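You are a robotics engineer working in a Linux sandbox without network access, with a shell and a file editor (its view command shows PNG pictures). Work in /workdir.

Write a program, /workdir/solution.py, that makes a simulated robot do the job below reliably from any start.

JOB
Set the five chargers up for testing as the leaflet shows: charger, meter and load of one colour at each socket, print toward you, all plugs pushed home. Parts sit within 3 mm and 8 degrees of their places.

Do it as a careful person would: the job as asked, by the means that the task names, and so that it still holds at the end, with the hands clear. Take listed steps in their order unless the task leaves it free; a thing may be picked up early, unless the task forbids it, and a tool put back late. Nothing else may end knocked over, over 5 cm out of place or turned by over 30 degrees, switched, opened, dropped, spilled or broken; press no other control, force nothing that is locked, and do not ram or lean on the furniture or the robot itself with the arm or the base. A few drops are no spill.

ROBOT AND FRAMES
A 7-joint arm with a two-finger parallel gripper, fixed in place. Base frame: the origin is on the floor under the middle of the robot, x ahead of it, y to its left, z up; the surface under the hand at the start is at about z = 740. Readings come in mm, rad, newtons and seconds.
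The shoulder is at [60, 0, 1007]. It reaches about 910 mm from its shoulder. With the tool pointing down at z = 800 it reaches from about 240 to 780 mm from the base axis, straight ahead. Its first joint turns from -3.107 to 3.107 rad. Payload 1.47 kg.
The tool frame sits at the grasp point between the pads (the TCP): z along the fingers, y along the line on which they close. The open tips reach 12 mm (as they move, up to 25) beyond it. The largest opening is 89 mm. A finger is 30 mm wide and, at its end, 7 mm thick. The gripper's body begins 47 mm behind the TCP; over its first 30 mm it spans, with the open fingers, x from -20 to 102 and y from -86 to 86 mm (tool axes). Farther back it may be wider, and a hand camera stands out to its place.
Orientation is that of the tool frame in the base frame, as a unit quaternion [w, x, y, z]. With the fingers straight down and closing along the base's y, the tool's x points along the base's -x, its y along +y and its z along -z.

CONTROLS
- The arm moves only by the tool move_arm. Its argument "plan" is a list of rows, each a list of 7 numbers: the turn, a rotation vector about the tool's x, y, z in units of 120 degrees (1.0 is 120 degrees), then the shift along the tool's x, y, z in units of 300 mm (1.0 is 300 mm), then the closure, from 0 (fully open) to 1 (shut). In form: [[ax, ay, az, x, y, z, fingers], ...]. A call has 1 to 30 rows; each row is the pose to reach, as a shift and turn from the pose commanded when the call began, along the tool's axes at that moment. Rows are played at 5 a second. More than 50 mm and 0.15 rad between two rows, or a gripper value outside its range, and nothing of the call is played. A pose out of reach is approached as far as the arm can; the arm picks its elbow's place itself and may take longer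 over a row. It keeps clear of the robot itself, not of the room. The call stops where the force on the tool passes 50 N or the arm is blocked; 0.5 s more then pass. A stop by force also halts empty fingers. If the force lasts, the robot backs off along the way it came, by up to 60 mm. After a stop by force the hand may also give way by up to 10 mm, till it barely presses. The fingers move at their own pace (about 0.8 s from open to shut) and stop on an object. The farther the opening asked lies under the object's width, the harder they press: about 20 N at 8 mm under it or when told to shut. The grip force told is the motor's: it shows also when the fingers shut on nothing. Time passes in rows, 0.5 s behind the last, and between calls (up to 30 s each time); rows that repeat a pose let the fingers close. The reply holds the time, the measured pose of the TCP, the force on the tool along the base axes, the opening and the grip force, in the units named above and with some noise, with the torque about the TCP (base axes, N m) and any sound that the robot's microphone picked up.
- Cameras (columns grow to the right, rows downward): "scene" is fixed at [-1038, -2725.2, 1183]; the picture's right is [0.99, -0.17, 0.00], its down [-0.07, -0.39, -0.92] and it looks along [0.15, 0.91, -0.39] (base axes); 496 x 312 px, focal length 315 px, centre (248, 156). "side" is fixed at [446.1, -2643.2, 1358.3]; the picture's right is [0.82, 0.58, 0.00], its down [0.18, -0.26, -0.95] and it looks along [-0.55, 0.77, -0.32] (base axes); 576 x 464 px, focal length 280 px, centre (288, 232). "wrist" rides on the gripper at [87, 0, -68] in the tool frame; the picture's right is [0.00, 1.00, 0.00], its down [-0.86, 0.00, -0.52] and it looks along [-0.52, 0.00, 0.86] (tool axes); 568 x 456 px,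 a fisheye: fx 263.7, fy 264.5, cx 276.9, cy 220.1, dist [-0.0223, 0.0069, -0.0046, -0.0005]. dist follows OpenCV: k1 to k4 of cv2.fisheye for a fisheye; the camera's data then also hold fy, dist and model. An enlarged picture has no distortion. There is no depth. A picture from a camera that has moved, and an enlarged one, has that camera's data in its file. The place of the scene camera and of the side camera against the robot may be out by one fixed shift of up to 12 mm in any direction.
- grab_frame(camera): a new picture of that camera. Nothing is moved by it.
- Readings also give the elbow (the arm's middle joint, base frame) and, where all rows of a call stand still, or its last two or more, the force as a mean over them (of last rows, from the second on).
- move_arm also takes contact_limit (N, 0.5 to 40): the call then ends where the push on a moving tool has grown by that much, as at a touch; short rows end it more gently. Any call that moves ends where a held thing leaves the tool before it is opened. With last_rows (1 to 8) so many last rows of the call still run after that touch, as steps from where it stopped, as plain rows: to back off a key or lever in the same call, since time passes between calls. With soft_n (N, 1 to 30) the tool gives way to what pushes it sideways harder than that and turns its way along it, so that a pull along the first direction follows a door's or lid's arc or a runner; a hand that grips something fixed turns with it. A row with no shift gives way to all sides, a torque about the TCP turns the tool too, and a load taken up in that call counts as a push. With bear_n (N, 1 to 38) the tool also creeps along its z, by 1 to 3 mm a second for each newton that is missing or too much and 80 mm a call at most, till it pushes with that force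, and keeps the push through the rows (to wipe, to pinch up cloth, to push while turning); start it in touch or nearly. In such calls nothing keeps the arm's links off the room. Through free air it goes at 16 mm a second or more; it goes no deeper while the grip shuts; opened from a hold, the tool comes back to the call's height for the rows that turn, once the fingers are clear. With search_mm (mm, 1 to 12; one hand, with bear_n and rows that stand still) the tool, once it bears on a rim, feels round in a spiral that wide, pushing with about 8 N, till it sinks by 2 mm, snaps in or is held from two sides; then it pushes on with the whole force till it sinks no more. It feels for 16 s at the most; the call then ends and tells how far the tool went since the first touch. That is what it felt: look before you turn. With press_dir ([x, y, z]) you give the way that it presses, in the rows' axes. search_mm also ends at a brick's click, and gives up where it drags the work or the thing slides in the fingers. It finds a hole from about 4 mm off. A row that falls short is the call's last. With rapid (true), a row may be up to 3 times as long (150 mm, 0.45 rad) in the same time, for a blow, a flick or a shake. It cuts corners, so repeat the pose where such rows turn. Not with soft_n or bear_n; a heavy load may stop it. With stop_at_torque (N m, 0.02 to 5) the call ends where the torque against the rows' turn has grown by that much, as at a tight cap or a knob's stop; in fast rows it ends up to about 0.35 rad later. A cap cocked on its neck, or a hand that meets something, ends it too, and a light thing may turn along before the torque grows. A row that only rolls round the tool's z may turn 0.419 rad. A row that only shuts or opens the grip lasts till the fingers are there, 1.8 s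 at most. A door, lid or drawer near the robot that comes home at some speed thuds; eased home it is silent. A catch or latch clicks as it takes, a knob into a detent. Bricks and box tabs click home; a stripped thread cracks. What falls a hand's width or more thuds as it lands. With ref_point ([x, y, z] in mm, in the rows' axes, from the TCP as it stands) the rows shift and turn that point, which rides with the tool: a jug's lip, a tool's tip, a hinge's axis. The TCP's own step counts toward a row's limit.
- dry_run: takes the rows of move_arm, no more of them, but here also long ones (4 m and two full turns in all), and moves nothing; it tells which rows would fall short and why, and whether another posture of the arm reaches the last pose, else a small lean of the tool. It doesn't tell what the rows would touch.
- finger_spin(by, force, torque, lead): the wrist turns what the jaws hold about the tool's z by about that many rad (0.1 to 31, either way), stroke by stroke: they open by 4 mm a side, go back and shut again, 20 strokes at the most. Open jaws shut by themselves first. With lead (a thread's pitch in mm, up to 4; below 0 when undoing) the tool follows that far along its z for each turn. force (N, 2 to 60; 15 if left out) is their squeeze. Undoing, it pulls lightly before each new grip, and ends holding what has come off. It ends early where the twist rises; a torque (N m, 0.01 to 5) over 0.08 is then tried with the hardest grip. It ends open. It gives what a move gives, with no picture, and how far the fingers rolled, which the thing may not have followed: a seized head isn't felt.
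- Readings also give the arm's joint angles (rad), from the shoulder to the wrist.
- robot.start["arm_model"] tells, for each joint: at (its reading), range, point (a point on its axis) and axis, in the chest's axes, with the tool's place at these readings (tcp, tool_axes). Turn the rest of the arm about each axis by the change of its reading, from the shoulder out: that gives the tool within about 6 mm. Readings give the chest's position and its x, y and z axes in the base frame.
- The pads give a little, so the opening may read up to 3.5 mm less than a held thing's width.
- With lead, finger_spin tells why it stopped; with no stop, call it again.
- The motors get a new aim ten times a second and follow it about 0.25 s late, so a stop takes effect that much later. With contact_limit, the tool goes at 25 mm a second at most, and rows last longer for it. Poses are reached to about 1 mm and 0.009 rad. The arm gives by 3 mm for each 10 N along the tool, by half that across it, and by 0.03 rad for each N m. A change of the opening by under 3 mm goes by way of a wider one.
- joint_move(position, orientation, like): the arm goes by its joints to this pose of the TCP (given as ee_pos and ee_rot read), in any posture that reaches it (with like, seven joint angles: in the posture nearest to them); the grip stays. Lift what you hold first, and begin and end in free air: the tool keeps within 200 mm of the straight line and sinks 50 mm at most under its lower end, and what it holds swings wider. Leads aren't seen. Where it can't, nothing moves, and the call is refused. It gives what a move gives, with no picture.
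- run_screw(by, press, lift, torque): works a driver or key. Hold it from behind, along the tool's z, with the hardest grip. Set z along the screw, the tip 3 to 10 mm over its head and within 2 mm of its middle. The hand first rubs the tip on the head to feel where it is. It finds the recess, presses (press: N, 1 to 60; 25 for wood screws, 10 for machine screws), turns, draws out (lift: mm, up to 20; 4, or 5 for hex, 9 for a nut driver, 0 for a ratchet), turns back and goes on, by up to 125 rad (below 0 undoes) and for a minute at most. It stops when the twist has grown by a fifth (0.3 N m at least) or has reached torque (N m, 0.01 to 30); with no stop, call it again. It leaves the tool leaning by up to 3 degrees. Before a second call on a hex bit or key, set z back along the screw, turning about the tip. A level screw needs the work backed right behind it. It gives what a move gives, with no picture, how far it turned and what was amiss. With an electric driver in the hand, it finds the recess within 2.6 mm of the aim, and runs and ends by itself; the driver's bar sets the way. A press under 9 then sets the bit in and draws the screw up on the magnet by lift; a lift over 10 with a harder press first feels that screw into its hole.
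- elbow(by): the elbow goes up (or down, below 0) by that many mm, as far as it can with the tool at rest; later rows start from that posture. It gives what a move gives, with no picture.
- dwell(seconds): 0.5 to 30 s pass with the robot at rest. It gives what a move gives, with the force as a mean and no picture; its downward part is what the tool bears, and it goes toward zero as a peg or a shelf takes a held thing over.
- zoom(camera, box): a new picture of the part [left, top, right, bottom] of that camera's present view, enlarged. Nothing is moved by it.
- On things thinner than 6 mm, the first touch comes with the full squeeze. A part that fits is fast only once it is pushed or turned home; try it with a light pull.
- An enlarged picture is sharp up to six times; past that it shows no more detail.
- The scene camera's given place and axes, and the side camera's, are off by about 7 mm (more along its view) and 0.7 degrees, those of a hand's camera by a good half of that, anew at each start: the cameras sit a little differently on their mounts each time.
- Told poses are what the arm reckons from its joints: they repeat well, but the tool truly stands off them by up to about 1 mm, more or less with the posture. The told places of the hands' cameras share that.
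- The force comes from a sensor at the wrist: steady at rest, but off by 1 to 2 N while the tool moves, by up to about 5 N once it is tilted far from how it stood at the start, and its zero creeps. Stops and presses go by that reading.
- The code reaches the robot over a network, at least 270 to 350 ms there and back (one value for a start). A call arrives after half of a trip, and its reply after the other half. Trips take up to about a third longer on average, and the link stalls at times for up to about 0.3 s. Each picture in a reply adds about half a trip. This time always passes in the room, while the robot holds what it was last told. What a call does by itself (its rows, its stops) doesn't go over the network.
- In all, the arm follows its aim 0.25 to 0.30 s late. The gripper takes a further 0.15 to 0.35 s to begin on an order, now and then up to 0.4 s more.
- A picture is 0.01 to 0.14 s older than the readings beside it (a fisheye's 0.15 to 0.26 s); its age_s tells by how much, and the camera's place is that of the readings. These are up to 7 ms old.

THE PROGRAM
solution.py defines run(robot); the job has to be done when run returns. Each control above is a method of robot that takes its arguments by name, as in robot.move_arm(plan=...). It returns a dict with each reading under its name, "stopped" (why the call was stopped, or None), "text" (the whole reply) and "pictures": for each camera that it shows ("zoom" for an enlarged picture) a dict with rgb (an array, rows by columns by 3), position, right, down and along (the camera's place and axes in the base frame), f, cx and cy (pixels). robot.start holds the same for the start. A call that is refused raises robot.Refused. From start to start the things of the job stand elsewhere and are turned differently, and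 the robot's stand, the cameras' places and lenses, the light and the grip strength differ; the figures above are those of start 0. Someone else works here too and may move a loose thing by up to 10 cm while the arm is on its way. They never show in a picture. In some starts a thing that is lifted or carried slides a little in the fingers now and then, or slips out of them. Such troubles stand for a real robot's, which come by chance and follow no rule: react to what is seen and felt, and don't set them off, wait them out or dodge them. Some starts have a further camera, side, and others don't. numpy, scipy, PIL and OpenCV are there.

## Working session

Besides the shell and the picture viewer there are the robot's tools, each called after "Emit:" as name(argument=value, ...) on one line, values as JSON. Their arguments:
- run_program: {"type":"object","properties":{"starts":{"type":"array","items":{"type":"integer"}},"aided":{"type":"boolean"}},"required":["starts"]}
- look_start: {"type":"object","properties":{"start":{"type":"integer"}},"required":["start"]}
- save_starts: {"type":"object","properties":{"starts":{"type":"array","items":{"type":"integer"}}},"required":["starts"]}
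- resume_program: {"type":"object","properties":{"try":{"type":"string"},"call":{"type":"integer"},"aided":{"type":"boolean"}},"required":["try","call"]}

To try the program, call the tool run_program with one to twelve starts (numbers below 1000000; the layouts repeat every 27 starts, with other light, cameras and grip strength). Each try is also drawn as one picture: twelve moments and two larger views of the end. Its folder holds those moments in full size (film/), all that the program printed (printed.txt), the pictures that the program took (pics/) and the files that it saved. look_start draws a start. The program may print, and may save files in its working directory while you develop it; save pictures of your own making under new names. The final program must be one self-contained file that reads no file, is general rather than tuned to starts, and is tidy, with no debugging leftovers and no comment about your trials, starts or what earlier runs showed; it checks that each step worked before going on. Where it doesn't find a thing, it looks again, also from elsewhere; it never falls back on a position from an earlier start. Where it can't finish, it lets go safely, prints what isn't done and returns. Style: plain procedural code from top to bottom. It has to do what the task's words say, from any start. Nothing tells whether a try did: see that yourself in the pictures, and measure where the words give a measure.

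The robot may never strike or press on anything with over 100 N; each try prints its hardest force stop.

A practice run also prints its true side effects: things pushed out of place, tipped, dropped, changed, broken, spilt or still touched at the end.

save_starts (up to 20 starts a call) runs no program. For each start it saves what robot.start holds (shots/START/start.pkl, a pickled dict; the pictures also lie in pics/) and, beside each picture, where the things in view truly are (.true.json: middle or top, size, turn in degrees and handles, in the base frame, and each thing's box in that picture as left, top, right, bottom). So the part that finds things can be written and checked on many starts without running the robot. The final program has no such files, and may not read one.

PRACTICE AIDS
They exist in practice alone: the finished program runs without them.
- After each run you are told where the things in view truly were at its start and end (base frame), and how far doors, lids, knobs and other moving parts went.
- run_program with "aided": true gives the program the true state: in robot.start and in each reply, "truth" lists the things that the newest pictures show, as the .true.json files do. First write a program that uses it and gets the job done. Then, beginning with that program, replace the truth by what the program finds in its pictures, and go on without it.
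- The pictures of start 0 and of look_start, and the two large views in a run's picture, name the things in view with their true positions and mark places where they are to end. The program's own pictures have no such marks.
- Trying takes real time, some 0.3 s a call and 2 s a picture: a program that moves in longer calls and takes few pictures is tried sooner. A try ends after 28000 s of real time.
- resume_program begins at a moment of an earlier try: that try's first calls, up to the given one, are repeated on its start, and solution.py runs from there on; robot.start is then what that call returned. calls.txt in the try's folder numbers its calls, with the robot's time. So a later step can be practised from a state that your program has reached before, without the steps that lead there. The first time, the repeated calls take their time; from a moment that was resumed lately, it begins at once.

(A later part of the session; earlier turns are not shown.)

```bash
cd /workdir && cat src/e_see.py src/f_find.py
```

```text
# ---------------------------------------------------------------- seeing the parts

HUES = {'red': (2, 16, 0.45), 'green': (135, 35, 0.3), 'blue': (210, 22, 0.35), 'yellow': (45, 11, 0.55)}


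def ramp(value, low, high):
    return np.clip((value - low) / (high - low), 0, 1)


def colour_maps(w, rgb):
    """For each colour, for the table and for 'dark', how well each pixel fits it, with the board taken as grey."""
    hue, saturation, value = cv2.split(cv2.cvtColor((rgb / w.grey).astype(np.float32), cv2.COLOR_RGB2HSV))

    def near(middle, spread):
        return ramp(-np.abs((hue - middle + 180) % 360 - 180), -spread - 6, -spread)

    maps = {name: near(middle, spread) * ramp(saturation, least - 0.07, least + 0.07) * ramp(value, 0.15, 0.3)
            for name, (middle, spread, least) in HUES.items()}
    creamy = near(37, 14) * ramp(saturation, 0.04, 0.07) * ramp(value, 0.6, 1.0)
    maps['white'] = ramp(-saturation, -0.21, -0.17) * np.maximum(ramp(value, 1.6, 2.0), creamy)
    maps['table'] = near(38, 8) * ramp(saturation, 0.18, 0.22) * ramp(-saturation, -0.48, -0.4)
    maps['dark'] = ramp(-value, -0.8, -0.55)
    return maps


def covered(view, shape, grow=0):
    """The pixels on which a set of boxes shows."""
    mask = np.zeros(view.rgb.shape[:2], np.uint8)
    edges = np.array([(a, b) for a in range(8) for b in range(a) if np.abs(SIGNS[a] - SIGNS[b]).sum() == 2])
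    for points in corners(shape).reshape(-1, 8, 3):
        ends = points[edges]
        points = (ends[:, :1] + np.linspace(0, 1, 9)[:, None] * (ends[:, 1:] - ends[:, :1])).reshape(-1, 3)
        points = points[(points - view.camera[:3, 3]) @ view.camera[:3, 2] > 15]
        if len(points) > 2:
            hull = cv2.convexHull(np.clip(project(view, points), -9000, 9000).astype(np.int32))
            cv2.fillConvexPoly(mask, hull, 1)
    return cv2.dilate(mask, np.ones((2 * grow + 1, 2 * grow + 1), np.uint8)) > 0


def evidence(w, view, part, near):
    """Small maps that tell how much each pixel speaks for a surface: lit or shaded paint or metal, or a screen."""
    scale = np.linalg.norm(near - view.camera[:3, 3]) / view.f[0] / 0.8
    small = SimpleNamespace(**vars(view))
    small.rgb = cv2.resize(view.rgb, None, fx=scale, fy=scale, interpolation=cv2.INTER_AREA)
    small.f, small.centre = view.f * scale, (view.centre + 0.5) * scale - 0.5
    maps = colour_maps(w, small.rgb)
    own = cv2.morphologyEx(cv2.medianBlur(maps[part.colour], 3), cv2.MORPH_CLOSE, np.ones((5, 5)))
    table = cv2.morphologyEx(maps['table'], cv2.MORPH_OPEN, np.ones((5, 5)))
    taken = np.any([covered(small, shape, 1) for shape in [hand_in(view), *loose_shapes(w, part)]], 0)
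    others = np.max([maps[name] for name in HUES if name != part.colour], 0)
    doubt = np.where(taken, 0.1, np.where(covered(small, placed(w.fixture, joined(STRIP, BLOCKS))), 0.3, 1))
    doubt, worth = doubt * (1 - 0.7 * others), np.where(taken, 0.25, 1)
    light = np.log(small.rgb.mean(2) + 20)
    ribbed = ramp(cv2.blur(np.abs(light - cv2.GaussianBlur(light, (0, 0), 1.5)), (5, 5)), 0.02, 0.06)
    foreign = np.max([maps['white'], ribbed, ~covered(small, placed(w.fixture, BOARD), 3)], 0) * (1 - table)
    lit = worth * own - 0.8 * doubt * (1 - own)
    shaded = worth * own - doubt * (1 - own) * (0.2 + 0.6 * table) if part.colour == 'white' else lit
    metal = 0.6 * worth * foreign * (1 - others) - doubt * (0.2 * (1 - foreign) + 0.5 * table)
    screen = 0.4 * worth * maps['dark'] - 0.5 * doubt * (1 - maps['dark'])
    layers = np.stack([shaded, lit, metal, metal, screen, screen]).astype(np.float32)
    small.layers = np.stack([cv2.GaussianBlur(layer, (0, 0), 1.6) for layer in layers])
    small.layers[:, [0, -1]] = small.layers[:, :, [0, -1]] = 0
    return small


def area_score(maps, model, poses):
    """How much area (square mm, a view) of fitting colour each pose of a model covers, less what doesn't fit."""
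    points = np.c_[model.patches[:, :3], np.ones(len(model.patches))].T.astype(np.float32)
    areas = model.patches[:, 3:6].T.astype(np.float32)
    upward = poses[:, 2, :3].astype(np.float32) @ unit(areas.T).T > 0.6
    layer, total = 2 * model.patches[:, 6].astype(np.int32) + upward, 0
    for view in maps:
        local = (inverse(view.camera) @ poses)[:, :3].astype(np.float32)
        x, y, z = np.swapaxes(local @ points, 0, 1)
        height, width = view.layers.shape[1:]
        column = np.clip(x / z * np.float32(view.f[0]) + np.float32(view.centre[0] + 0.5), 0, width - 1)
        row = np.clip(y / z * np.float32(view.f[1]) + np.float32(view.centre[1] + 0.5), 0, height - 1)
        seen = np.maximum(-(unit(local[:, None, :, 3]) @ local[:, :, :3])[:, 0] @ areas, 0)
        total = total + dot(seen, view.layers[layer, row.astype(np.int32), column.astype(np.int32)])
    return total / len(maps)


def climb(w, maps, model, poses, rounds, freedom=None):
    """Improve poses by random trials, each by itself, keeping the better ones; rounds are (keep, mm, rad)."""
    middle = pose([0, 0, model.height / 2])
    scores = area_score(maps, model, poses)
    for keep, reach, twist in rounds:
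        best = np.argsort(-scores)[:keep]
        poses, scores = poses[best], scores[best]
        for _ in range(4):
            steps = w.dice.normal(size=(len(poses), 10, 6)) * np.repeat([reach, twist], 3)
            steps *= w.dice.uniform(0.2, 1, steps.shape[:2] + (1,)) * (1 if freedom is None else freedom)
            trials = poses[:, None] @ middle @ nudge(steps.reshape(-1, 6)).reshape(-1, 10, 4, 4) @ inverse(middle)
            tried = area_score(maps, model, trials.reshape(-1, 4, 4)).reshape(-1, 10)
            rows, pick = np.arange(len(poses)), tried.argmax(1)
            better = tried[rows, pick] > scores
            poses[better], scores[better] = trials[rows, pick][better], tried[rows, pick][better]
    return poses[np.argsort(-scores)]


def find_edges(view, model, T, blockers, leeway):
    """Match a model's visible edges to the picture: points, their directions across, offsets (mm), strengths."""
    if not hasattr(view, 'tones'):
        view.tones = cv2.GaussianBlur(np.log(view.rgb + 20), (0, 0), 1.0)
    eye, lines = apply(inverse(T), view.camera[:3, 3]), model.lines
    ray = unit(lines[:, :3] - eye)
    across = np.cross(lines[:, 3:6], ray)
    front = np.stack([dot(ray, lines[:, 6:9]), dot(ray, lines[:, 9:12])]) < -0.02
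    keep = (front.any(0) | (lines[:, 13] != 0)) & (np.linalg.norm(across, axis=1) > 0.3)
    across, outward = unit(across), lines[:, 6:9] + lines[:, 9:12]
    side = np.where(lines[:, 13] != 0, lines[:, 13], np.sign(dot(across, outward)) * ~front.all(0))
    points = lines[:, :3] + (side * lines[:, 12])[:, None] * across
    keep &= ~hidden(eye, points + (lines[:, 13] == 0)[:, None] * outward * (lines[:, 12:13] + 0.05), model.opaque, 0.3)
    points, along, across = apply(T, points[keep]), lines[keep, 3:6] @ T[:3, :3].T, across[keep] @ T[:3, :3].T
    pixels = project(view, points)
    keep = ((pixels > 12) & (pixels < len(view.rgb) - 12)).all(1) & ~hidden(view.camera[:3, 3], points, blockers)
    points, along, across, pixels = points[keep], along[keep], across[keep], pixels[keep]
    if not len(points):
        return points, across, np.zeros(0), np.zeros(0)
    grain = 0.15
    offsets = grain * np.arange(-int(leeway / grain) - 2, int(leeway / grain) + 3)
    grid = (pixels[:, None, None] + offsets[:, None, None] * (project(view, points + across) - pixels)[:, None, None]
            + np.linspace(-1, 1, 5)[:, None] * (project(view, points + along) - pixels)[:, None, None])
    profile = sample(view.tones, np.clip(grid, 0, len(view.rgb) - 1)).mean(2)
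    slope = np.linalg.norm(profile[:, 2:] - profile[:, :-2], axis=2) / (2 * grain)
    before, here, after = slope[:, :-2], slope[:, 1:-1], slope[:, 2:]
    strength = np.where((here >= before) & (here > after), ramp(here, 0.08, 0.35), 0)
    pick = (strength * np.sqrt(here) * np.exp(-(offsets[2:-2] / leeway) ** 2 * 1.5)).argmax(1)
    at = np.arange(len(points)), pick
    bend = np.minimum(before[at] - 2 * here[at] + after[at], -1e-6)
    fine = np.clip(0.5 * (before[at] - after[at]) / bend, -0.5, 0.5)
    return points, across, offsets[2:-2][pick] + grain * fine, strength[at]


def fit_edges(views, model, T, room, leeways=(2.4, 1.6, 1.0, 0.6), stiffness=np.zeros(6)):
    """Refine a pose on the edges in the views. Returns it, with the number of edge samples found and expected."""
    first, middle = T, pose([0, 0, model.height / 2])
    close = point_gaps(T[:3, 3], room) < 110
    blockers = [joined(hand_in(view), (room[0][close], room[1][close])) for view in views]
    for leeway in leeways:
        found = [find_edges(view, model, T, shape, leeway) for view, shape in zip(views, blockers)]
        points, across, offsets, strength = map(np.concatenate, zip(*found))
        points, across = apply(inverse(T @ middle), points), across @ T[:3, :3]
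        J = np.hstack([across, np.cross(points, across) / 20])
        drift = inverse(first @ middle) @ T @ middle
        drift, step = np.r_[drift[:3, 3], 20 * rotation_vector(drift[:3, :3])], np.zeros(6)
        for spread in (leeway, leeway / 2, leeway / 3, leeway / 4):
            weights = strength / (1 + ((offsets - J @ step) / spread) ** 2) ** 2
            step = np.linalg.solve((J.T * weights) @ J + np.diag(stiffness + 0.05),
                                   (J.T * weights) @ offsets - stiffness * drift)
        T = T @ middle @ nudge([*step[:3], *step[3:] / 20]) @ inverse(middle)
    return T, (strength * ramp(-np.abs(offsets - J @ step), -0.55, -0.25)).sum(), len(offsets)


def half_turn(model, axis):
    middle = pose([0, 0, model.height / 2])
    return middle @ pose(rotation=turn(axis, 180)) @ inverse(middle)


def same_outline(model, A, B, reach=2.5):
    """Whether two poses put the body in the same place, whichever way its print faces."""
    a, b = corners(placed(A, model.body)), corners(placed(B, model.body))
    return np.linalg.norm(a[:, None] - b, axis=2).min(1).max() < reach


def recognise(w, views, part, near):
    """The best pose of a part near a point, but for the side of its print, and how well (0 to 1) its edges fit."""
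    model, room = KINDS[part.kind], obstacles(w, part)
    maps = [evidence(w, view, part, near) for view in views]
    resting = [turn(Z, heading) @ R for heading in range(0, 360, 15)
               for R in (np.eye(3), turn(X, 90), turn(X, -90), turn(Y, 90))]
    rotations = np.concatenate([np.tile(resting, (25, 1, 1)), Rotation.random(2400, w.dice).as_matrix()])
    centres = near + w.dice.normal(size=(len(rotations), 3)) * 11
    poses = pose(centres - rotations @ [0, 0, model.height / 2], rotations)
    guesses = []
    for T in climb(w, maps, model, poses, [(300, 6, 0.2), (200, 3, 0.15), (150, 2, 0.1), (120, 1, 0.05)]):
        if len(guesses) < 12 and not any(same_outline(model, T, other, 4) for other in guesses):
            guesses.append(T)

    def judged(T):
        T, found, expected = fit_edges(views, model, T, room, (3.0, 2.0, 1.2, 0.6))
        sunk = max(0, -clearance(T, model.body, room)[0] - 1.5)
        afloat = max(0, clearance(T, model.solid, room)[0] - 2.5)
        area = area_score(maps, model, T[None])[0]
        score = (found - 0.35 * expected) / len(views) + area / 25 - 3 * min(sunk, 10) - min(afloat, 10)
        return score, T, found / max(expected, 60) - 0.02 * min(sunk, 10)

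    flips = [half_turn(model, Y)] + [half_turn(model, axis) for axis in (X, Z) if part.kind == 'meter']
    ranked = sorted(map(judged, guesses), key=lambda entry: -entry[0])
    ranked += [judged(T @ flip) for _, T, _ in ranked[:3] for flip in flips]
    for attempt in range(14):
        _, T, fit = max(ranked, key=lambda entry: entry[0])
        if fit < 0.85:
            T = T @ flips[0] if fit < 0.6 and attempt % 3 == 1 else T
            ranked.append(judged(T @ nudge(w.dice.normal(size=6) * np.repeat([2.0, 0.06], 3) * w.dice.random())))
    return max(ranked, key=lambda entry: entry[0])[1:]


def showing(view, points, normals, blockers):
    """Which points of a surface a view shows."""
    eye, pixels = view.camera[:3, 3], project(view, points)
    inside = ((pixels > 3) & (pixels < np.array(view.rgb.shape[1::-1]) - 3)).all(1)
    return (inside & (dot(unit(eye - points), normals) > 0.2)
            & ~hidden(eye, points + 0.5 * normals, joined(hand_in(view), blockers)))


def paint_colour(w, views, part, T):
    """The colour that shows on a part's painted faces."""
    model, tones = KINDS[part.kind], []
    patches = model.patches[model.patches[:, 6] == PAINT]
    points, normals = apply(T, patches[:, :3]), unit(patches[:, 3:6]) @ T[:3, :3].T
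    for view in views:
        tones.append(sample(view.rgb, project(view, points))[showing(view, points, normals, obstacles(w, part))])
    maps = colour_maps(w, np.concatenate(tones + [np.zeros((1, 3))])[None])
    best = max(HUES, key=lambda name: maps[name].mean())
    return best if maps[best].mean() > 0.4 else 'white' if maps['white'].mean() > 0.15 else None


def ink(w, view, part, T):
    """What a view says of a part's -y face: above 0 where it shows the print, below 0 where it shows none."""
    model = KINDS[part.kind]
    x0, x1, z0, z1 = model.label
    xs, zs = np.meshgrid(np.arange(x0, x1, 0.4), np.arange(z0, z1, 0.4))
    points = apply(T, np.stack([xs.ravel(), np.full(xs.size, -model.body[1][0, 1]), zs.ravel()], 1))
    clear = showing(view, points, -T[:3, 1], obstacles(w, part))
    if clear.mean() < 0.7:
        return 0.0
    tones = np.log(sample(cv2.GaussianBlur(view.rgb, (0, 0), 0.7), project(view, points)) + 20)
    ground = ndimage.median_filter(tones.reshape(*xs.shape, 3), (1, 25, 1)).reshape(-1, 3)
    contrast = np.percentile(np.abs(tones - ground).max(1)[clear], 88)
    squareness = unit(points.mean(0) - view.camera[:3, 3]) @ T[:3, 1]
    return float(np.clip(1.5 * np.log(contrast / 0.085 + 1e-3), -1, 1) * ramp(squareness, 0.2, 0.55))


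def print_side(w, views, part, T):
    """How sure the views make it (1 is sure) that the print is on the -y face, or, below 0, on the other."""
    behind = T @ half_turn(KINDS[part.kind], Z)
    return sum(ink(w, view, part, T) - ink(w, view, part, behind) for view in views)

# ---------------------------------------------------------------- taking stock

WHOLE_BOARD = [(-50, y) for y in (360, 120, -120, -360)]
SURROUNDS = [(-170, 480), (60, 480), (-170, 200), (60, 0), (-170, -200), (60, -480), (-170, -480)]


def survey(w, middles, sides=(-70, 70)):
    """Wide pictures of the table around some points of the fixture's frame."""
    views = []
    for (x, y), side in itertools.product(middles, sides):
        point = apply(w.fixture, [x, y, 20])
        if any(visit(w, point, 310, bearing(w, point) + side * share, slant)
               for share, slant in ((1, 24), (0.5, 32), (0.3, 44))):
            views.append(wide_view(w))
    return views


def unobstructed(view, shapes=()):
    """Which pixels of a wide view show the scene, and neither the hand nor one of the shapes."""
    rows, columns = np.indices(view.rgb.shape[:2])
    mask = np.hypot(columns - view.centre[0], rows - view.centre[1]) < 0.98 * view.f[0]
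    for shape in shapes:
        mask &= ~covered(view, shape, 2)
    return (mask & ~covered(view, hand_in(view), 8)).astype(np.float32)


def over_table(w, view):
    """Which pixels of a wide view have the table behind them."""
    top = cv2.morphologyEx((view.maps['table'] > 0.5).astype(np.uint8), cv2.MORPH_OPEN, np.ones((5, 5)))
    board = covered(view, placed(w.fixture, BOARD), 3)
    labels = ndimage.label(top | board)[0]
    outline = np.argwhere(np.isin(labels, labels[board]))[:, ::-1].astype(np.int32)
    return cv2.fillConvexPoly(np.zeros_like(top), cv2.convexHull(outline), 1) if len(outline) else top


def board_grey(w, views):
    points = apply(w.fixture, list(itertools.product(range(-200, 100, 10), range(-380, 380, 10), [BOARD_TOP])))
    tones = []
    for view in views:
        pixels = project(view, points)
        tones.append(sample(view.rgb, pixels)[sample(unobstructed(view, [placed(w.fixture, STRIP)]), pixels) > 0.99])
    return np.median(np.concatenate(tones), 0)


def socket_colours(w, sightings):
    """Each colour's place along the strip, from the rings round the sockets."""
    fits = np.zeros((len(SOCKETS), len(COLOURS)))
    circle = turn(Z, np.arange(0, 360, 10.0)) @ X * RING_RADIUS
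    for view, rings in sightings:
        for index, _ in rings:
            tones = sample(view.rgb, project(view, apply(w.fixture, circle + [0, SOCKETS[index], STRIP_TOP])))
            maps = colour_maps(w, tones[None])
            fits[index] += [maps[colour].mean() for colour in COLOURS]
    return {COLOURS[c]: SOCKETS[s] for s, c in zip(*linear_sum_assignment(-fits))}


def find_leaflet(w, views):
    """The leaflet's boxes, from where its foot hides the table behind the board."""
    grain, best = 4.0, (0.0, None)
    xs, ys = np.arange(90, 260, grain), np.arange(-520, 520, grain)
    tables = [colour_maps(w, view.rgb)['table'] * unobstructed(view) for view in views]
    for angle in range(-20, 21, 2):
        frame = pose(rotation=turn(Z, angle))
        points = apply(frame, np.stack(np.broadcast_arrays(xs[:, None], ys, 0), -1).reshape(-1, 3))
        pixels = [project(view, apply(w.fixture, points)) for view in views]
        bare = np.max([sample(table, at) for table, at in zip(tables, pixels)], 0)
        bare = np.maximum(bare, point_gaps(points, BOARD)[:, 0] < 8).reshape(len(xs), len(ys))
        inside, around = [ndimage.uniform_filter(bare, size) * np.prod(size) for size in ((9, 105), (15, 113))]
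        score = (around - inside) / (15 * 113 - 9 * 105) - inside / (9 * 105)
        i, j = np.unravel_index(score.argmax(), score.shape)
        if score[i, j] > best[0]:
            best = (score[i, j], frame @ pose([xs[i] - 18 - LEAFLET_ROOM, ys[j], 0]))
    log('leaflet', round(float(best[0]), 2), best[1][:3, 3].round(), best[1][1, 0].round(2))
    return leaflet_shape(best[1], 210 + LEAFLET_ROOM) if best[0] > 0.25 else w.leaflet


def likeliest_place(w, views, colours, dismissed):
    """The point at which the wide views agree best on one of the colours, apart from what is known; or None."""
    axes = np.arange(-320, 260, 4.0), np.arange(-620, 620, 4.0), np.arange(6, 84, 8.0)
    if not hasattr(views[0], 'voxels'):
        points = apply(w.fixture, np.stack(np.meshgrid(*axes, indexing='ij'), -1).reshape(-1, 3))
        for view in views:
            view.voxels, view.maps = project(view, points).astype(np.float32), colour_maps(w, view.rgb)
            view.trust = ramp(-np.linalg.norm(points - view.camera[:3, 3], axis=1), -560, -380).astype(np.float32)
            view.maps['white'] *= cv2.erode(over_table(w, view), np.ones((5, 5)))
    known = [*loose_shapes(w), placed(w.fixture, w.leaflet)]
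    weights = np.array([view.trust * sample(unobstructed(view, known), view.voxels) for view in views])
    fixed, best = placed(w.fixture, joined(STRIP, w.leaflet)), (0.05, None)
    for colour in colours:
        votes = weights * [sample(cv2.dilate(view.maps[colour], np.ones((3, 3))), view.voxels) for view in views]
        votes = (votes.sum(0) - 0.8 * votes.max(0)) / np.maximum(weights.sum(0) - 0.4, 1)
        votes = ndimage.gaussian_filter(ramp(votes, 0.2, 1).reshape([len(a) for a in axes]), (1.5, 1.5, 0.7))
        cells = np.nonzero(votes > 0.02)
        points, votes = apply(w.fixture, np.column_stack([a[c] for a, c in zip(axes, cells)])), votes[cells]
        votes *= point_gaps(points, fixed).min(1) > 9
        for place in dismissed:
            votes *= np.linalg.norm(points - place, axis=1) > 32
        if len(votes) and votes.max() > best[0]:
            near = np.linalg.norm(points - points[votes.argmax()], axis=1) < 26
            best = (votes.max(), np.average(points[near], 0, votes[near] ** 2))
    return best[1]


def look_around(w, point, views, count, part=None):
    """Add close pictures of a place from directions that are far apart and little hidden."""
    room, ahead = obstacles(w, part), bearing(w, point)
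    probes = point + 9 * SIGNS
    probes = probes[point_gaps(probes, room).min(1) > 0]
    options = [(ahead + side, slant) for side in range(-180, 180, 30) for slant in (15, 42)]

    def merit(option):
        eye = (looking_pose(point, 220, *option) @ MOUNT)[:3, 3]
        spread = [np.linalg.norm(unit(eye - point) - unit(view.camera[:3, 3] - point)) for view in views]
        blocked = hidden(eye, probes, room).mean() if len(probes) else 0
        return min(spread + [0.9]) - blocked + option[1] / 200 - abs(option[0] - ahead) / 700

    while len(views) < count and options:
        option = max(options, key=merit)
        options.remove(option)
        if any(visit(w, point, distance, *option) for distance in (220, 290)):
            views.append(close_view(w, point, 62))


def middle_of(part, T=None):
    return apply(part.pose if T is None else T, [0, 0, KINDS[part.kind].height / 2])


def turned_to_print(w, views, part, T):
    """The pose with the print on its -y face, after further looks at the faces if need be; or None."""
    sureness = print_side(w, views, part, T)
    for slant, side, face in itertools.product((52, 38), (0, 30, -30), (1, -1)):
        if abs(sureness) > 0.85:
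            break
        heading = np.degrees(np.arctan2(face * T[1, 1], face * T[0, 1])) + side
        if face * T[2, 1] < 0.3 and visit(w, middle_of(part, T), 220, heading, slant):
            sureness += print_side(w, [close_view(w, middle_of(part, T), 50)], part, T)
    if abs(sureness) < 0.3:
        return None
    return T if sureness > 0 else T @ half_turn(KINDS[part.kind], Z)


def identify(w, point, views):
    """The missing part that the views show at a point, as (fit, part, pose); or None."""
    probes = point + np.concatenate([4 * SIGNS, 10 * SIGNS, 10 * SIGNS - 12 * Z])
    maps = colour_maps(w, np.array([sample(view.rgb, project(view, probes)) for view in views]))
    seen, best = {colour: maps[colour].mean() / (3 if colour == 'white' else 1) for colour in COLOURS}, None
    for part in sorted(missing_parts(w), key=lambda part: -seen[part.colour]):
        if seen[part.colour] > 0.2 * max(seen.values()) and (best is None or best[0] < 0.7):
            T, fit = recognise(w, views, part, point)
            twin = w.parts.get((part.kind, paint_colour(w, views, part, T)))
            if twin and twin.pose is None and (best is None or fit > best[0]):
                best = (fit, twin, T)
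    return best


def missing_parts(w):
    return [part for part in w.parts.values() if part.pose is None]


def examine(w, point):
    """Look closely at a place and note the missing part that is there. Tells whether there was one."""
    views = []
    for count, enough in ((3, 0.68), (5, 0.6)):
        look_around(w, point, views, count)
        found = identify(w, point, views) if len(views) > 1 else None
        if found and found[0] > enough:
            fit, part, T = found
            part.pose = turned_to_print(w, views, part, T)
            log('found', part.colour, part.kind, round(fit, 2), len(views), describe(w, part))
            return part.pose is not None
    log('nothing at', apply(inverse(w.fixture), point).round(), found and (found[0], found[1].colour, found[1].kind))
    return False


def describe(w, part):
    if part.pose is None:
        return None
    T = inverse(w.fixture) @ part.pose
    return middle_of(part, T).round().tolist(), 'z', T[:3, 2].round(2).tolist(), 'print', (-T[:3, 1]).round(2).tolist()


def take_stock(w, views):
    """Find the missing parts that some wide views show."""
    dismissed = []
    while views and missing_parts(w) and len(dismissed) < 4:
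        colours = {part.colour for part in missing_parts(w)}
        point = likeliest_place(w, views, sorted(colours - {'white'}), dismissed)
        if point is None and any(part.colour == 'white' or part.kind == 'load' for part in missing_parts(w)):
            point = likeliest_place(w, views, ['white'], dismissed)
        if point is None:
            return
        if not examine(w, point):
            dismissed.append(point)
```

```bash
cd /workdir && cat src/g_plan.py src/h_act.py
```

```text
# ---------------------------------------------------------------- planning the moves

STAND_OFF = 60.0
STEEPEST = 66.0
CEILINGS = (0.8, 3.6, 5.5, 8.0, 16.0)
PLACES = {'goal': SimpleNamespace(cost=0.0, lean_weight=1.6, onward=()),
          'holder': SimpleNamespace(cost=1.5, lean_weight=0.6, onward=('goal',)),
          'flat': SimpleNamespace(cost=1.5, lean_weight=0.4, onward=('goal', 'holder'))}


@functools.cache
def grasps_of(kind):
    """The ways to hold a part, in families of one width and opening: tool poses in the part's frame, with costs."""
    model, families = KINDS[kind], []
    for zone, axis in itertools.product(range(len(model.body[0])), range(3)):
        centre, half, closing = model.body[0][zone, :3, 3], model.body[1][zone], np.eye(3)[axis]
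        u, v = np.delete(np.eye(3), axis, 0)
        face = np.array([a * u + b * v for a in np.arange(0.5 - half @ u, half @ u)
                         for b in np.arange(0.5 - half @ v, half @ v)])
        spots = np.array(list(itertools.product(range(-18, 19, 6), [0], np.arange(-22, 23, 2.0))))
        tools, costs, headings = [], [], []
        for heading, (sign, angle) in enumerate(itertools.product((1, -1), range(0, 360, 10))):
            ahead = turn(closing, angle) @ v
            R = np.column_stack([np.cross(sign * closing, ahead), sign * closing, ahead])
            local = face @ R - spots[:, None]
            touch = (np.abs(local[..., 0]) < 15) & (local[..., 2] < -0.5) & (local[..., 2] > -37)
            area = touch.sum(1)
            middle = centre + touch @ face / np.maximum(area, 1)[:, None]
            cost = (3 * (1 - ramp(area, 60, min(520, 0.9 * len(face)))) ** 2 + 0.06 * np.hypot(*middle.T[:2])
                    + 0.01 * np.abs(middle[:, 2] - 0.6 * model.height) + 0.02 * np.abs(spots[:, 0]) + 0.5 * (axis > 0))
            tools.append(pose(centre + (spots - fingertip(2 * half[axis]) * Z) @ R.T, R)[area > 70])
            costs.append(cost[area > 70])
            headings.append(np.full(len(costs[-1]), heading))
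        tools, costs, headings = map(np.concatenate, (tools, costs, headings))
        rest = tuple(np.delete(array, zone, 0) for array in model.solid)
        free = ((clearance(tools, hand(2 * half[axis]), rest, 1) > 0.45)
                & (clearance(tools, PALM, model.solid, 9) > 8))
        families += [SimpleNamespace(width=2 * half[axis], opening=2 * half[axis] + slack, tools=tools[free],
                                     costs=costs[free] + extra, headings=headings[free])
                     for slack, extra in ((14, 0.0), (7, 0.8)) if free.any()]
    return families


def swept(shape, distance):
    """Boxes of the hand, drawn out backward along the tool."""
    return shifted(shape[0], -distance / 2 * Z), shape[1] + distance / 2 * Z


def with_hand_cost(cost, tools, family, room, lean_weight, ceiling):
    """Costs raised by each tool pose's lean and nearness to the room; infinite over the ceiling or without room."""
    lean = np.degrees(np.arccos(np.clip(-tools[:, 2, 2], -1, 1)))
    cost = cost + np.where(lean < STEEPEST, lean_weight * (lean / 60) ** 2, np.inf)
    for shape, least, roomy in ((fingers(family.width), 1.3, 3.0), (swept(fingers(family.opening), STAND_OFF), 1.3, 4.0),
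                                (swept(joined(PALM, CAMERA), STAND_OFF), 6.0, 16.0)):
        alive = cost < ceiling
        gaps = clearance(tools[alive], shape, room, roomy)
        cost[alive] += np.where(gaps < least, np.inf, 0.5 * ((roomy - gaps) / (roomy - least)) ** 2)
    return np.where(cost < ceiling, cost, np.inf)


def cheapest(costs, labels, count):
    """The indices of the cheapest few finite entries of each label."""
    order = np.lexsort((costs, labels))
    rank = np.arange(len(order)) - np.searchsorted(labels[order], labels[order])
    return order[(rank < count) & np.isfinite(costs[order])]


def goal_of(w, part):
    below = sum(KINDS[kind].height for kind in itertools.takewhile(lambda kind: kind != part.kind, KINDS))
    return w.fixture @ pose([0, w.sockets[part.colour], STRIP_TOP + below], FACING)


def stack_of(w, colour):
    return [w.parts[kind, colour] for kind in KINDS]


def is_due(w, part):
    """Whether a part's turn has come: all parts of the earlier kinds are in."""
    earlier = list(KINDS)[:list(KINDS).index(part.kind)]
    return not part.done and all(other.done for other in w.parts.values() if other.kind in earlier)


def is_seated(w, part):
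    """Whether a part stands at its goal with the plug entered, home or not."""
    if part.pose is None:
        return False
    goal = goal_of(w, part)
    x, y, z = (inverse(goal) @ part.pose)[:3, 3]
    return np.hypot(x, y) < 4 and z < KINDS[part.kind].plug - 3 and apart(goal, part.pose)[1] < 10


def free_spots(w, part):
    """A few points on the board that have room all round."""
    room, spots = obstacles(w, part), []
    points = apply(w.fixture, list(itertools.product(range(-170, 71, 10), range(-360, 361, 10), [BOARD_TOP])))
    space = point_gaps(points, (room[0][2:], room[1][2:])).min(1)
    merit = np.minimum(space, 60) - 0.06 * np.abs(np.linalg.norm((points - w.shoulder)[:, :2], axis=1) - 470)
    for index in np.argsort(-merit):
        if space[index] > 42 and len(spots) < 4 and all(np.linalg.norm(points[index] - s) > 90 for s in spots):
            spots.append(points[index])
    return spots


def places_for(w, part, T, sort):
    """Poses at which a part, now at T, may be put: its 'goal', the free 'holder's, or free spots to lie 'flat'."""
    model = KINDS[part.kind]
    if sort == 'goal':
        return goal_of(w, part)[None]
    if sort == 'holder':
        kinds = ['charger'] if part.kind == 'charger' else ['meter', 'load']
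        poses = [w.fixture @ pose([x, y, HOLDER_SIZE[kind][2]], turn(Z, heading))
                 for kind in kinds for x, y in HOLDERS[kind] for heading in (-90, 90)]
        room = joined(placed(w.fixture, w.leaflet), *loose_shapes(w, part))
        poses = [P for P in poses if clearance(P, model.solid, room)[0] > 4 and (w.held or apart(P, T)[0] > 10)]
    else:
        lying = [w.fixture[:3, :3] @ turn(Z, heading) @ turn(X, roll) for heading in range(0, 360, 30) for roll in (90, -90)]
        poses = [pose(spot + model.body[1][0, 1] * Z - R @ Z * (model.height - model.plug) / 2, R)
                 for spot in free_spots(w, part) for R in lying]
    return np.array(poses)


def posture_to_take(w, tool, room):
    return best_posture(w, np.array([backed(tool, STAND_OFF), tool, raised(tool, STAND_OFF)]), room)


def posture_to_put(w, tool, room):
    return best_posture(w, np.array([raised(tool, STAND_OFF), tool, backed(tool, STAND_OFF)]), room)


def best_move(w, part, T, sorts, ceiling, held=None):
    """The cheapest grasp and place with which a part at T gets on toward its goal; or None.

    A place other than the goal counts only if the part can go on from there, with the whole cost under the ceiling.
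    `held` is a family of just the grasp that has been made.
    """
    room, options = obstacles(w, part), []
    places = {sort: places_for(w, part, T, sort) for sort in sorts if PLACES[sort].cost < ceiling}
    for family in [held] if held else grasps_of(part.kind):
        costs = family.costs + part.failures * 0.4 * w.dice.random(72)[family.headings]
        costs = costs if held else with_hand_cost(costs, T @ family.tools, family, room, 0.5, ceiling)
        keep = cheapest(costs, family.headings, 14)
        for sort, poses in places.items():
            if len(poses) and len(keep):
                effort = PLACES[sort].cost + (sort != 'goal') * np.linalg.norm(poses[:, :3, 3] - T[:3, 3], axis=1) / 900
                effort += 0.2 * (poses[:, 2, 1] > 0.5)
                total = with_hand_cost((effort[:, None] + costs[keep]).ravel(),
                                       (poses[:, None] @ family.tools[keep]).reshape(-1, 4, 4),
                                       family, room, PLACES[sort].lean_weight, ceiling).reshape(len(poses), -1)
                options += [(row[i], family, keep[i], sort, n) for n, row in enumerate(total)
                            for i in cheapest(row, family.headings[keep], 1)]
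    out_of_reach, dead_ends = set(), set()
    for cost, family, index, sort, n in sorted(options, key=lambda option: option[0]):
        grasp, place, key = family.tools[index], places[sort][n], (id(family), family.headings[index])
        if key in out_of_reach or (sort, n) in dead_ends or len(dead_ends) > 3 * ceiling:
            continue
        if not held and posture_to_take(w, T @ grasp, room) is None:
            out_of_reach.add(key)
        elif posture_to_put(w, place @ grasp, room) is not None:
            onward, left = PLACES[sort].onward, ceiling - cost
            if not onward or any(best_move(w, part, place, onward, top) for top in sorted({min(0.8, left), left})):
                return SimpleNamespace(part=part, cost=cost, family=family, grasp=grasp, sort=sort, place=place)
            dead_ends.add((sort, n))
    return None


def lying_on(w, part):
    """The other parts that would be lifted along with a part."""
    above = raised(part.pose, np.array([8.0, 20.0, 35.0, 50.0]))
    return [other for other in w.parts.values() if other is not part and other.pose is not None and not other.done
            and clearance(above, KINDS[part.kind].solid, placed(other.pose, KINDS[other.kind].solid)).min() < -2.5]


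def next_move(w, due):
    """A move that brings one of the parts that are due on, or else one that clears a neighbour out of its way."""
    due = sorted(due, key=lambda part: (part.failures, -part.moves))
    for ceiling, part in itertools.product(CEILINGS, due):
        for sorts in [('goal', 'holder')] + [('flat',)] * (ceiling > 5):
            plan = None if lying_on(w, part) else best_move(w, part, part.pose, sorts, ceiling)
            if plan:
                return plan
    for part in due:
        others = [other for other in w.parts.values() if other.pose is not None and not other.done and other is not part]
        others = sorted(others, key=lambda other: np.linalg.norm(middle_of(other) - middle_of(part)))
        for other in lying_on(w, part) or [other for other in others[:3] if other.moves < 3]:
            plan = best_move(w, other, other.pose, ('holder', 'flat'), CEILINGS[-1])
            if plan:
                return plan
    return None

# ---------------------------------------------------------------- handling the parts

IN_HAND_PUSH = 12.0
TIP_HALF = 7.0


def lose(w, part):
    """Forget where a part is, so that it will be looked for."""
    part.last_seen = middle_of(part, w.tool @ w.grip if part is w.held else part.pose)
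    part.pose, part.done = None, False


def second_look(w, part):
    """From close by, make sure that a part is still where it was seen. Returns its refined pose."""
    note(w, w.robot.dwell(seconds=0.5))
    view, room = close_view(w, middle_of(part), 50), obstacles(w, part)
    room = joined(room, placed(w.tool @ w.grip, KINDS[w.held.kind].solid)) if w.held else room
    T, found, expected = fit_edges([view], KINDS[part.kind], part.pose, room, stiffness=np.full(6, 3.0))
    distance, angle = apart(T, part.pose)
    log('  second look', round(found / max(expected, 1), 2), expected, round(distance, 1), round(angle, 1), 'ink', round(print_side(w, [view], part, T), 1))
    if found < 0.45 * max(expected, 30) or distance > 4 or angle > 6:
        lose(w, part)
        raise Trouble(f'the {name(part)} is not where it was')
    return T


def take(w, plan):
    """Grasp a part as planned and lift it."""
    part, family = plan.part, plan.family
    set_opening(w, family.opening)
    if not travel(w, posture_to_take(w, part.pose @ plan.grasp, obstacles(w, part))):
        raise Trouble(f'there is no clear way to the {name(part)}')
    part.pose = second_look(w, part)
    tool = part.pose @ plan.grasp
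    try:
        reach(w, backed(tool, 45), 1.0)
        w.retreat = w.tool
        reach(w, tool, 1.0, contact_limit=5.0)
        miss = (inverse(tool) @ w.tool)[:3, 3] * [1, 0, 1]
        set_opening(w, 0)
        if abs(w.opening - family.width) > 2.5:
            raise Trouble(f'the grip on the {name(part)} is {w.opening:.1f} mm wide, not {family.width:.0f}')
    except Trouble:
        lose(w, part)
        set_opening(w, family.opening)
        raise
    log('  gripped', round(w.opening, 1), round(w.squeeze), w.force.round(1))
    w.held, w.grip, w.width, w.retreat = part, shifted(inverse(plan.grasp), -miss), family.width, None
    part.moves += 1
    stopped = move(w, raised(w.tool, 25), contact_limit=12.0) or move(w, raised(w.tool, STAND_OFF - 25))
    if stopped:
        raise Trouble(f'lifting the {name(part)} was stopped: {stopped}')


def check_grip(w):
    """Measure how the part sits in the fingers. Tells whether that is about as it was thought to be."""
    part, model, room = w.held, KINDS[w.held.kind], obstacles(w)
    view = close_view(w, middle_of(part, w.tool @ w.grip), 45)
    closing = np.abs(w.grip[1, :3]).round()
    stiffness = np.r_[np.full(3, 0.2), np.where(closing, 0.2, 1000)]

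    def judged(T):
        T, found, expected = fit_edges([view], model, T, room, stiffness=stiffness)
        return found / max(expected, 40), inverse(view.tool) @ T

    fit, grip = judged(view.tool @ w.grip)
    if fit < 0.7:
        freedom, middle = np.r_[1 - closing, closing], pose([0, 0, model.height / 2])
        steps = w.dice.normal(size=(200, 6)) * np.repeat([7, 0.25], 3) * freedom
        poses = climb(w, [evidence(w, view, part, middle_of(part, view.tool @ w.grip))], model,
                      view.tool @ w.grip @ middle @ nudge(steps) @ inverse(middle), [(40, 3, 0.1), (24, 1, 0.05)], freedom)
        fit, grip = max([(fit + 0.04, grip)] + [judged(T) for T in poses], key=lambda entry: entry[0])
    step = inverse(w.grip) @ grip
    log('  in hand', round(fit, 2), step[:3, 3].round(2), np.degrees(rotation_vector(step[:3, :3])).round(1),
        'ink', round(print_side(w, [view], part, view.tool @ grip), 1))
    grip[1, 3] = w.grip[1, 3]
    step, (distance, angle) = inverse(w.grip) @ grip, apart(grip, w.grip)
    slid = fit > 0.4 and (distance > 2 or angle > 2.5)
    trust = 1.0 if slid else 0.7 * ramp(fit, 0.6, 0.95)
    w.grip = w.grip @ nudge(trust * np.r_[step[:3, 3], rotation_vector(step[:3, :3])])
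    return not slid


def carry(w, plan):
    """Bring the held part over its place, choosing another place where the grip no longer suits. Returns the plan."""
    part = w.held
    for _ in range(5):
        room, tool = obstacles(w), plan.place @ inverse(w.grip)
        held = SimpleNamespace(width=w.width, opening=plan.family.opening, tools=inverse(w.grip)[None],
                               costs=np.zeros(1), headings=np.zeros(1, int))
        sorts = [sort for sort in PLACES if sort != 'goal' or is_due(w, part)]
        fits = (clearance(tool, fingers(w.width), room)[0] > 0.3 and clearance(tool, fingers(held.opening), room)[0] > 0
                and clearance(tool, joined(PALM, CAMERA), room)[0] > 3 and plan.sort in sorts)
        q = posture_to_put(w, tool, room) if fits else None
        if q is None:
            plan = next(filter(None, (best_move(w, part, w.tool @ w.grip, [sort], CEILINGS[-1], held)
                                      for sort in sorts)), None)
            if plan is None:
                break
            continue
        if not travel(w, q):
            break
        reach(w, raised(tool, KINDS[part.kind].plug + 18), 1.5)
        if check_grip(w):
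            return plan
        reach(w, raised(w.tool, 25), 2.0)
    raise Trouble(f'the {name(part)} could not be brought to a place')


def height_over(w, place):
    return (w.tool @ w.grip)[2, 3] - place[2, 3]


def press(w, force, **options):
    """Push straight down with a force. Tells whether a plug was heard to snap in."""
    move(w, w.tool, rest=8, bear_n=force, press_dir=(w.tool[:3, :3].T @ -Z).tolist(), **options)
    return 'snap' in w.reply['text']


def insert(w, place, home):
    """Lower the held part's plug into a socket or a holder, and push it on if asked. Tells whether it snapped in."""
    model = KINDS[w.held.kind]
    reach(w, raised(place @ inverse(w.grip), model.plug + 3), 0.35)
    stopped = move(w, raised(w.tool, (4.5 if home else -1) - height_over(w, place)), pace=3.0, contact_limit=7.0)
    log('  lowered', (inverse(place) @ w.tool @ w.grip)[:3, 3].round(1), w.force.round(1), bool(stopped))
    snapped = 'snap' in w.reply['text']
    if height_over(w, place) > model.plug - 3:
        snapped = press(w, 10.0, search_mm=3.0)
        log('  searched', snapped, (inverse(place) @ w.tool @ w.grip)[:3, 3].round(1))
    if home and not snapped and height_over(w, place) < model.plug - 3:
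        snapped = press(w, IN_HAND_PUSH)
        log('  pushed', snapped, (inverse(place) @ w.tool @ w.grip)[:3, 3].round(1), w.force.round(1))
        if not snapped:
            check_grip(w)
    if not -5 < height_over(w, place) < model.plug - 3:
        raise Trouble(f'the plug of the {name(w.held)} did not go in')
    return snapped and height_over(w, place) < 2


def release(w, opening):
    """Take the load off the held part, open the fingers and draw them back."""
    if w.force[2] > 4:
        move(w, raised(w.tool, (w.force[2] - 2) / 3))
    w.held = None
    set_opening(w, opening)
    reach(w, backed(w.tool, STAND_OFF), 3.0)


def put(w, plan):
    """Put the held part in its place and let go."""
    part = w.held
    if plan.sort == 'flat':
        reach(w, raised(plan.place @ inverse(w.grip), 4), 0.5)
        move(w, raised(w.tool, -6), pace=2.0, contact_limit=3.0)
    else:
        part.done = insert(w, plan.place, plan.sort == 'goal')
    part.pose = plan.place
    release(w, plan.family.opening)


def set_down(w):
    """Lower the held part onto a free spot just as it is held, and let go."""
    for spot in free_spots(w, w.held):
        tool = pose(spot + 100 * Z, turn(Z, bearing(w, spot)) @ TOOL_DOWN)
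        q = best_posture(w, raised(tool, np.array([0.0, -70.0])), obstacles(w))
        if q is not None and travel(w, q):
            break
    move(w, raised(w.tool, w.table - w.tool[2, 3]), contact_limit=3.0)
    lose(w, w.held)
    release(w, w.width + 10)


def pressing_stance(w, part):
    """For a push on a part's top: the posture over it, the tool's pose, and the point of the tips that touches."""
    room, top = obstacles(w, part), apply(goal_of(w, part), KINDS[part.kind].height * Z)
    for lean in (0, 12, -12, 24, -24):
        tip, options = np.array([0, TIP_HALF * np.sign(lean), fingertip(0)]), []
        for heading in range(0, 360, 45):
            R = w.fixture[:3, :3] @ turn(Z, heading) @ TOOL_DOWN @ turn(X, lean)
            tool = pose(top - R @ tip, R)
            q = best_posture(w, raised(tool, np.array([STAND_OFF, 0])), room)
            if q is not None and clearance(raised(tool, 6), swept(hand(0), STAND_OFF), room)[0] > 5:
                options.append((np.abs(q - w.joints).max() + abs(q[2]), heading, q, tool))
        if options:
            return *min(options)[2:], tip
    raise Trouble(f'the top of the {name(part)} is out of reach')


def press_home(w, colour):
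    """Push a stack down with the shut fingertips, and feel by its height that its plugs are home."""
    stack = list(itertools.takewhile(lambda part: is_seated(w, part), stack_of(w, colour)))
    q, tool, tip = pressing_stance(w, stack[-1])
    set_opening(w, 0)
    if not travel(w, q):
        raise Trouble(f'there is no clear way to the {name(stack[-1])}')
    reach(w, raised(tool, KINDS[stack[-1].kind].plug + 3), 1.0)
    snapped = False
    if move(w, raised(tool, -4), pace=3.0, contact_limit=4.0):
        log('  touched', (apply(w.tool, tip) - apply(tool, tip)).round(1), w.force.round(1))
        snapped = press(w, max(KINDS[part.kind].push for part in stack if not part.done))
    height = (apply(w.tool, tip) - apply(tool, tip))[2]
    log('  pressed', colour, snapped, (apply(w.tool, tip) - apply(tool, tip)).round(1), w.force.round(1))
    reach(w, raised(w.tool, STAND_OFF), 3.0)
    home = -3 < height < (2.0 if snapped else 1.0)
    for part in stack:
        if home:
            part.pose, part.done = goal_of(w, part), True
        elif not part.done:
            part.failures += 1
            lose(w, part)


def inspect(w, tolerance):
    """Look at each stack from two sides; a part that isn't seen at its goal is no longer done."""
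    set_opening(w, FULL_OPENING)
    heading = np.degrees(np.arctan2(w.fixture[1, 0], w.fixture[0, 0]))
    views = {colour: [] for colour in sorted(COLOURS, key=w.sockets.get)}
    for side, colour in itertools.product((25, -25, 155, -155, 60, -60), views):
        point = middle_of(w.parts['meter', colour])
        if len(views[colour]) < 2 and any(visit(w, point, 240, heading + side, slant) for slant in (55, 42, 30)):
            views[colour].append(close_view(w, point, 80))
    for part in list(w.parts.values()):
        goal = goal_of(w, part)
        T, found, expected = fit_edges(views[part.colour], KINDS[part.kind], goal, obstacles(w, part),
                                       (4.0, 2.4, 1.6, 1.0, 0.6), np.full(6, 1.0))
        distance, angle = apart(T, goal)
        log('inspected', name(part), len(views[part.colour]), round(found / max(expected, 1), 2), expected, (inverse(goal) @ T)[:3, 3].round(1), round(angle, 1), 'ink', round(print_side(w, views[part.colour], part, T), 1))
        if found < 0.45 * expected:
            lose(w, part)
        elif distance > tolerance or angle > 3 * tolerance:
            part.pose, part.done = T, False
```

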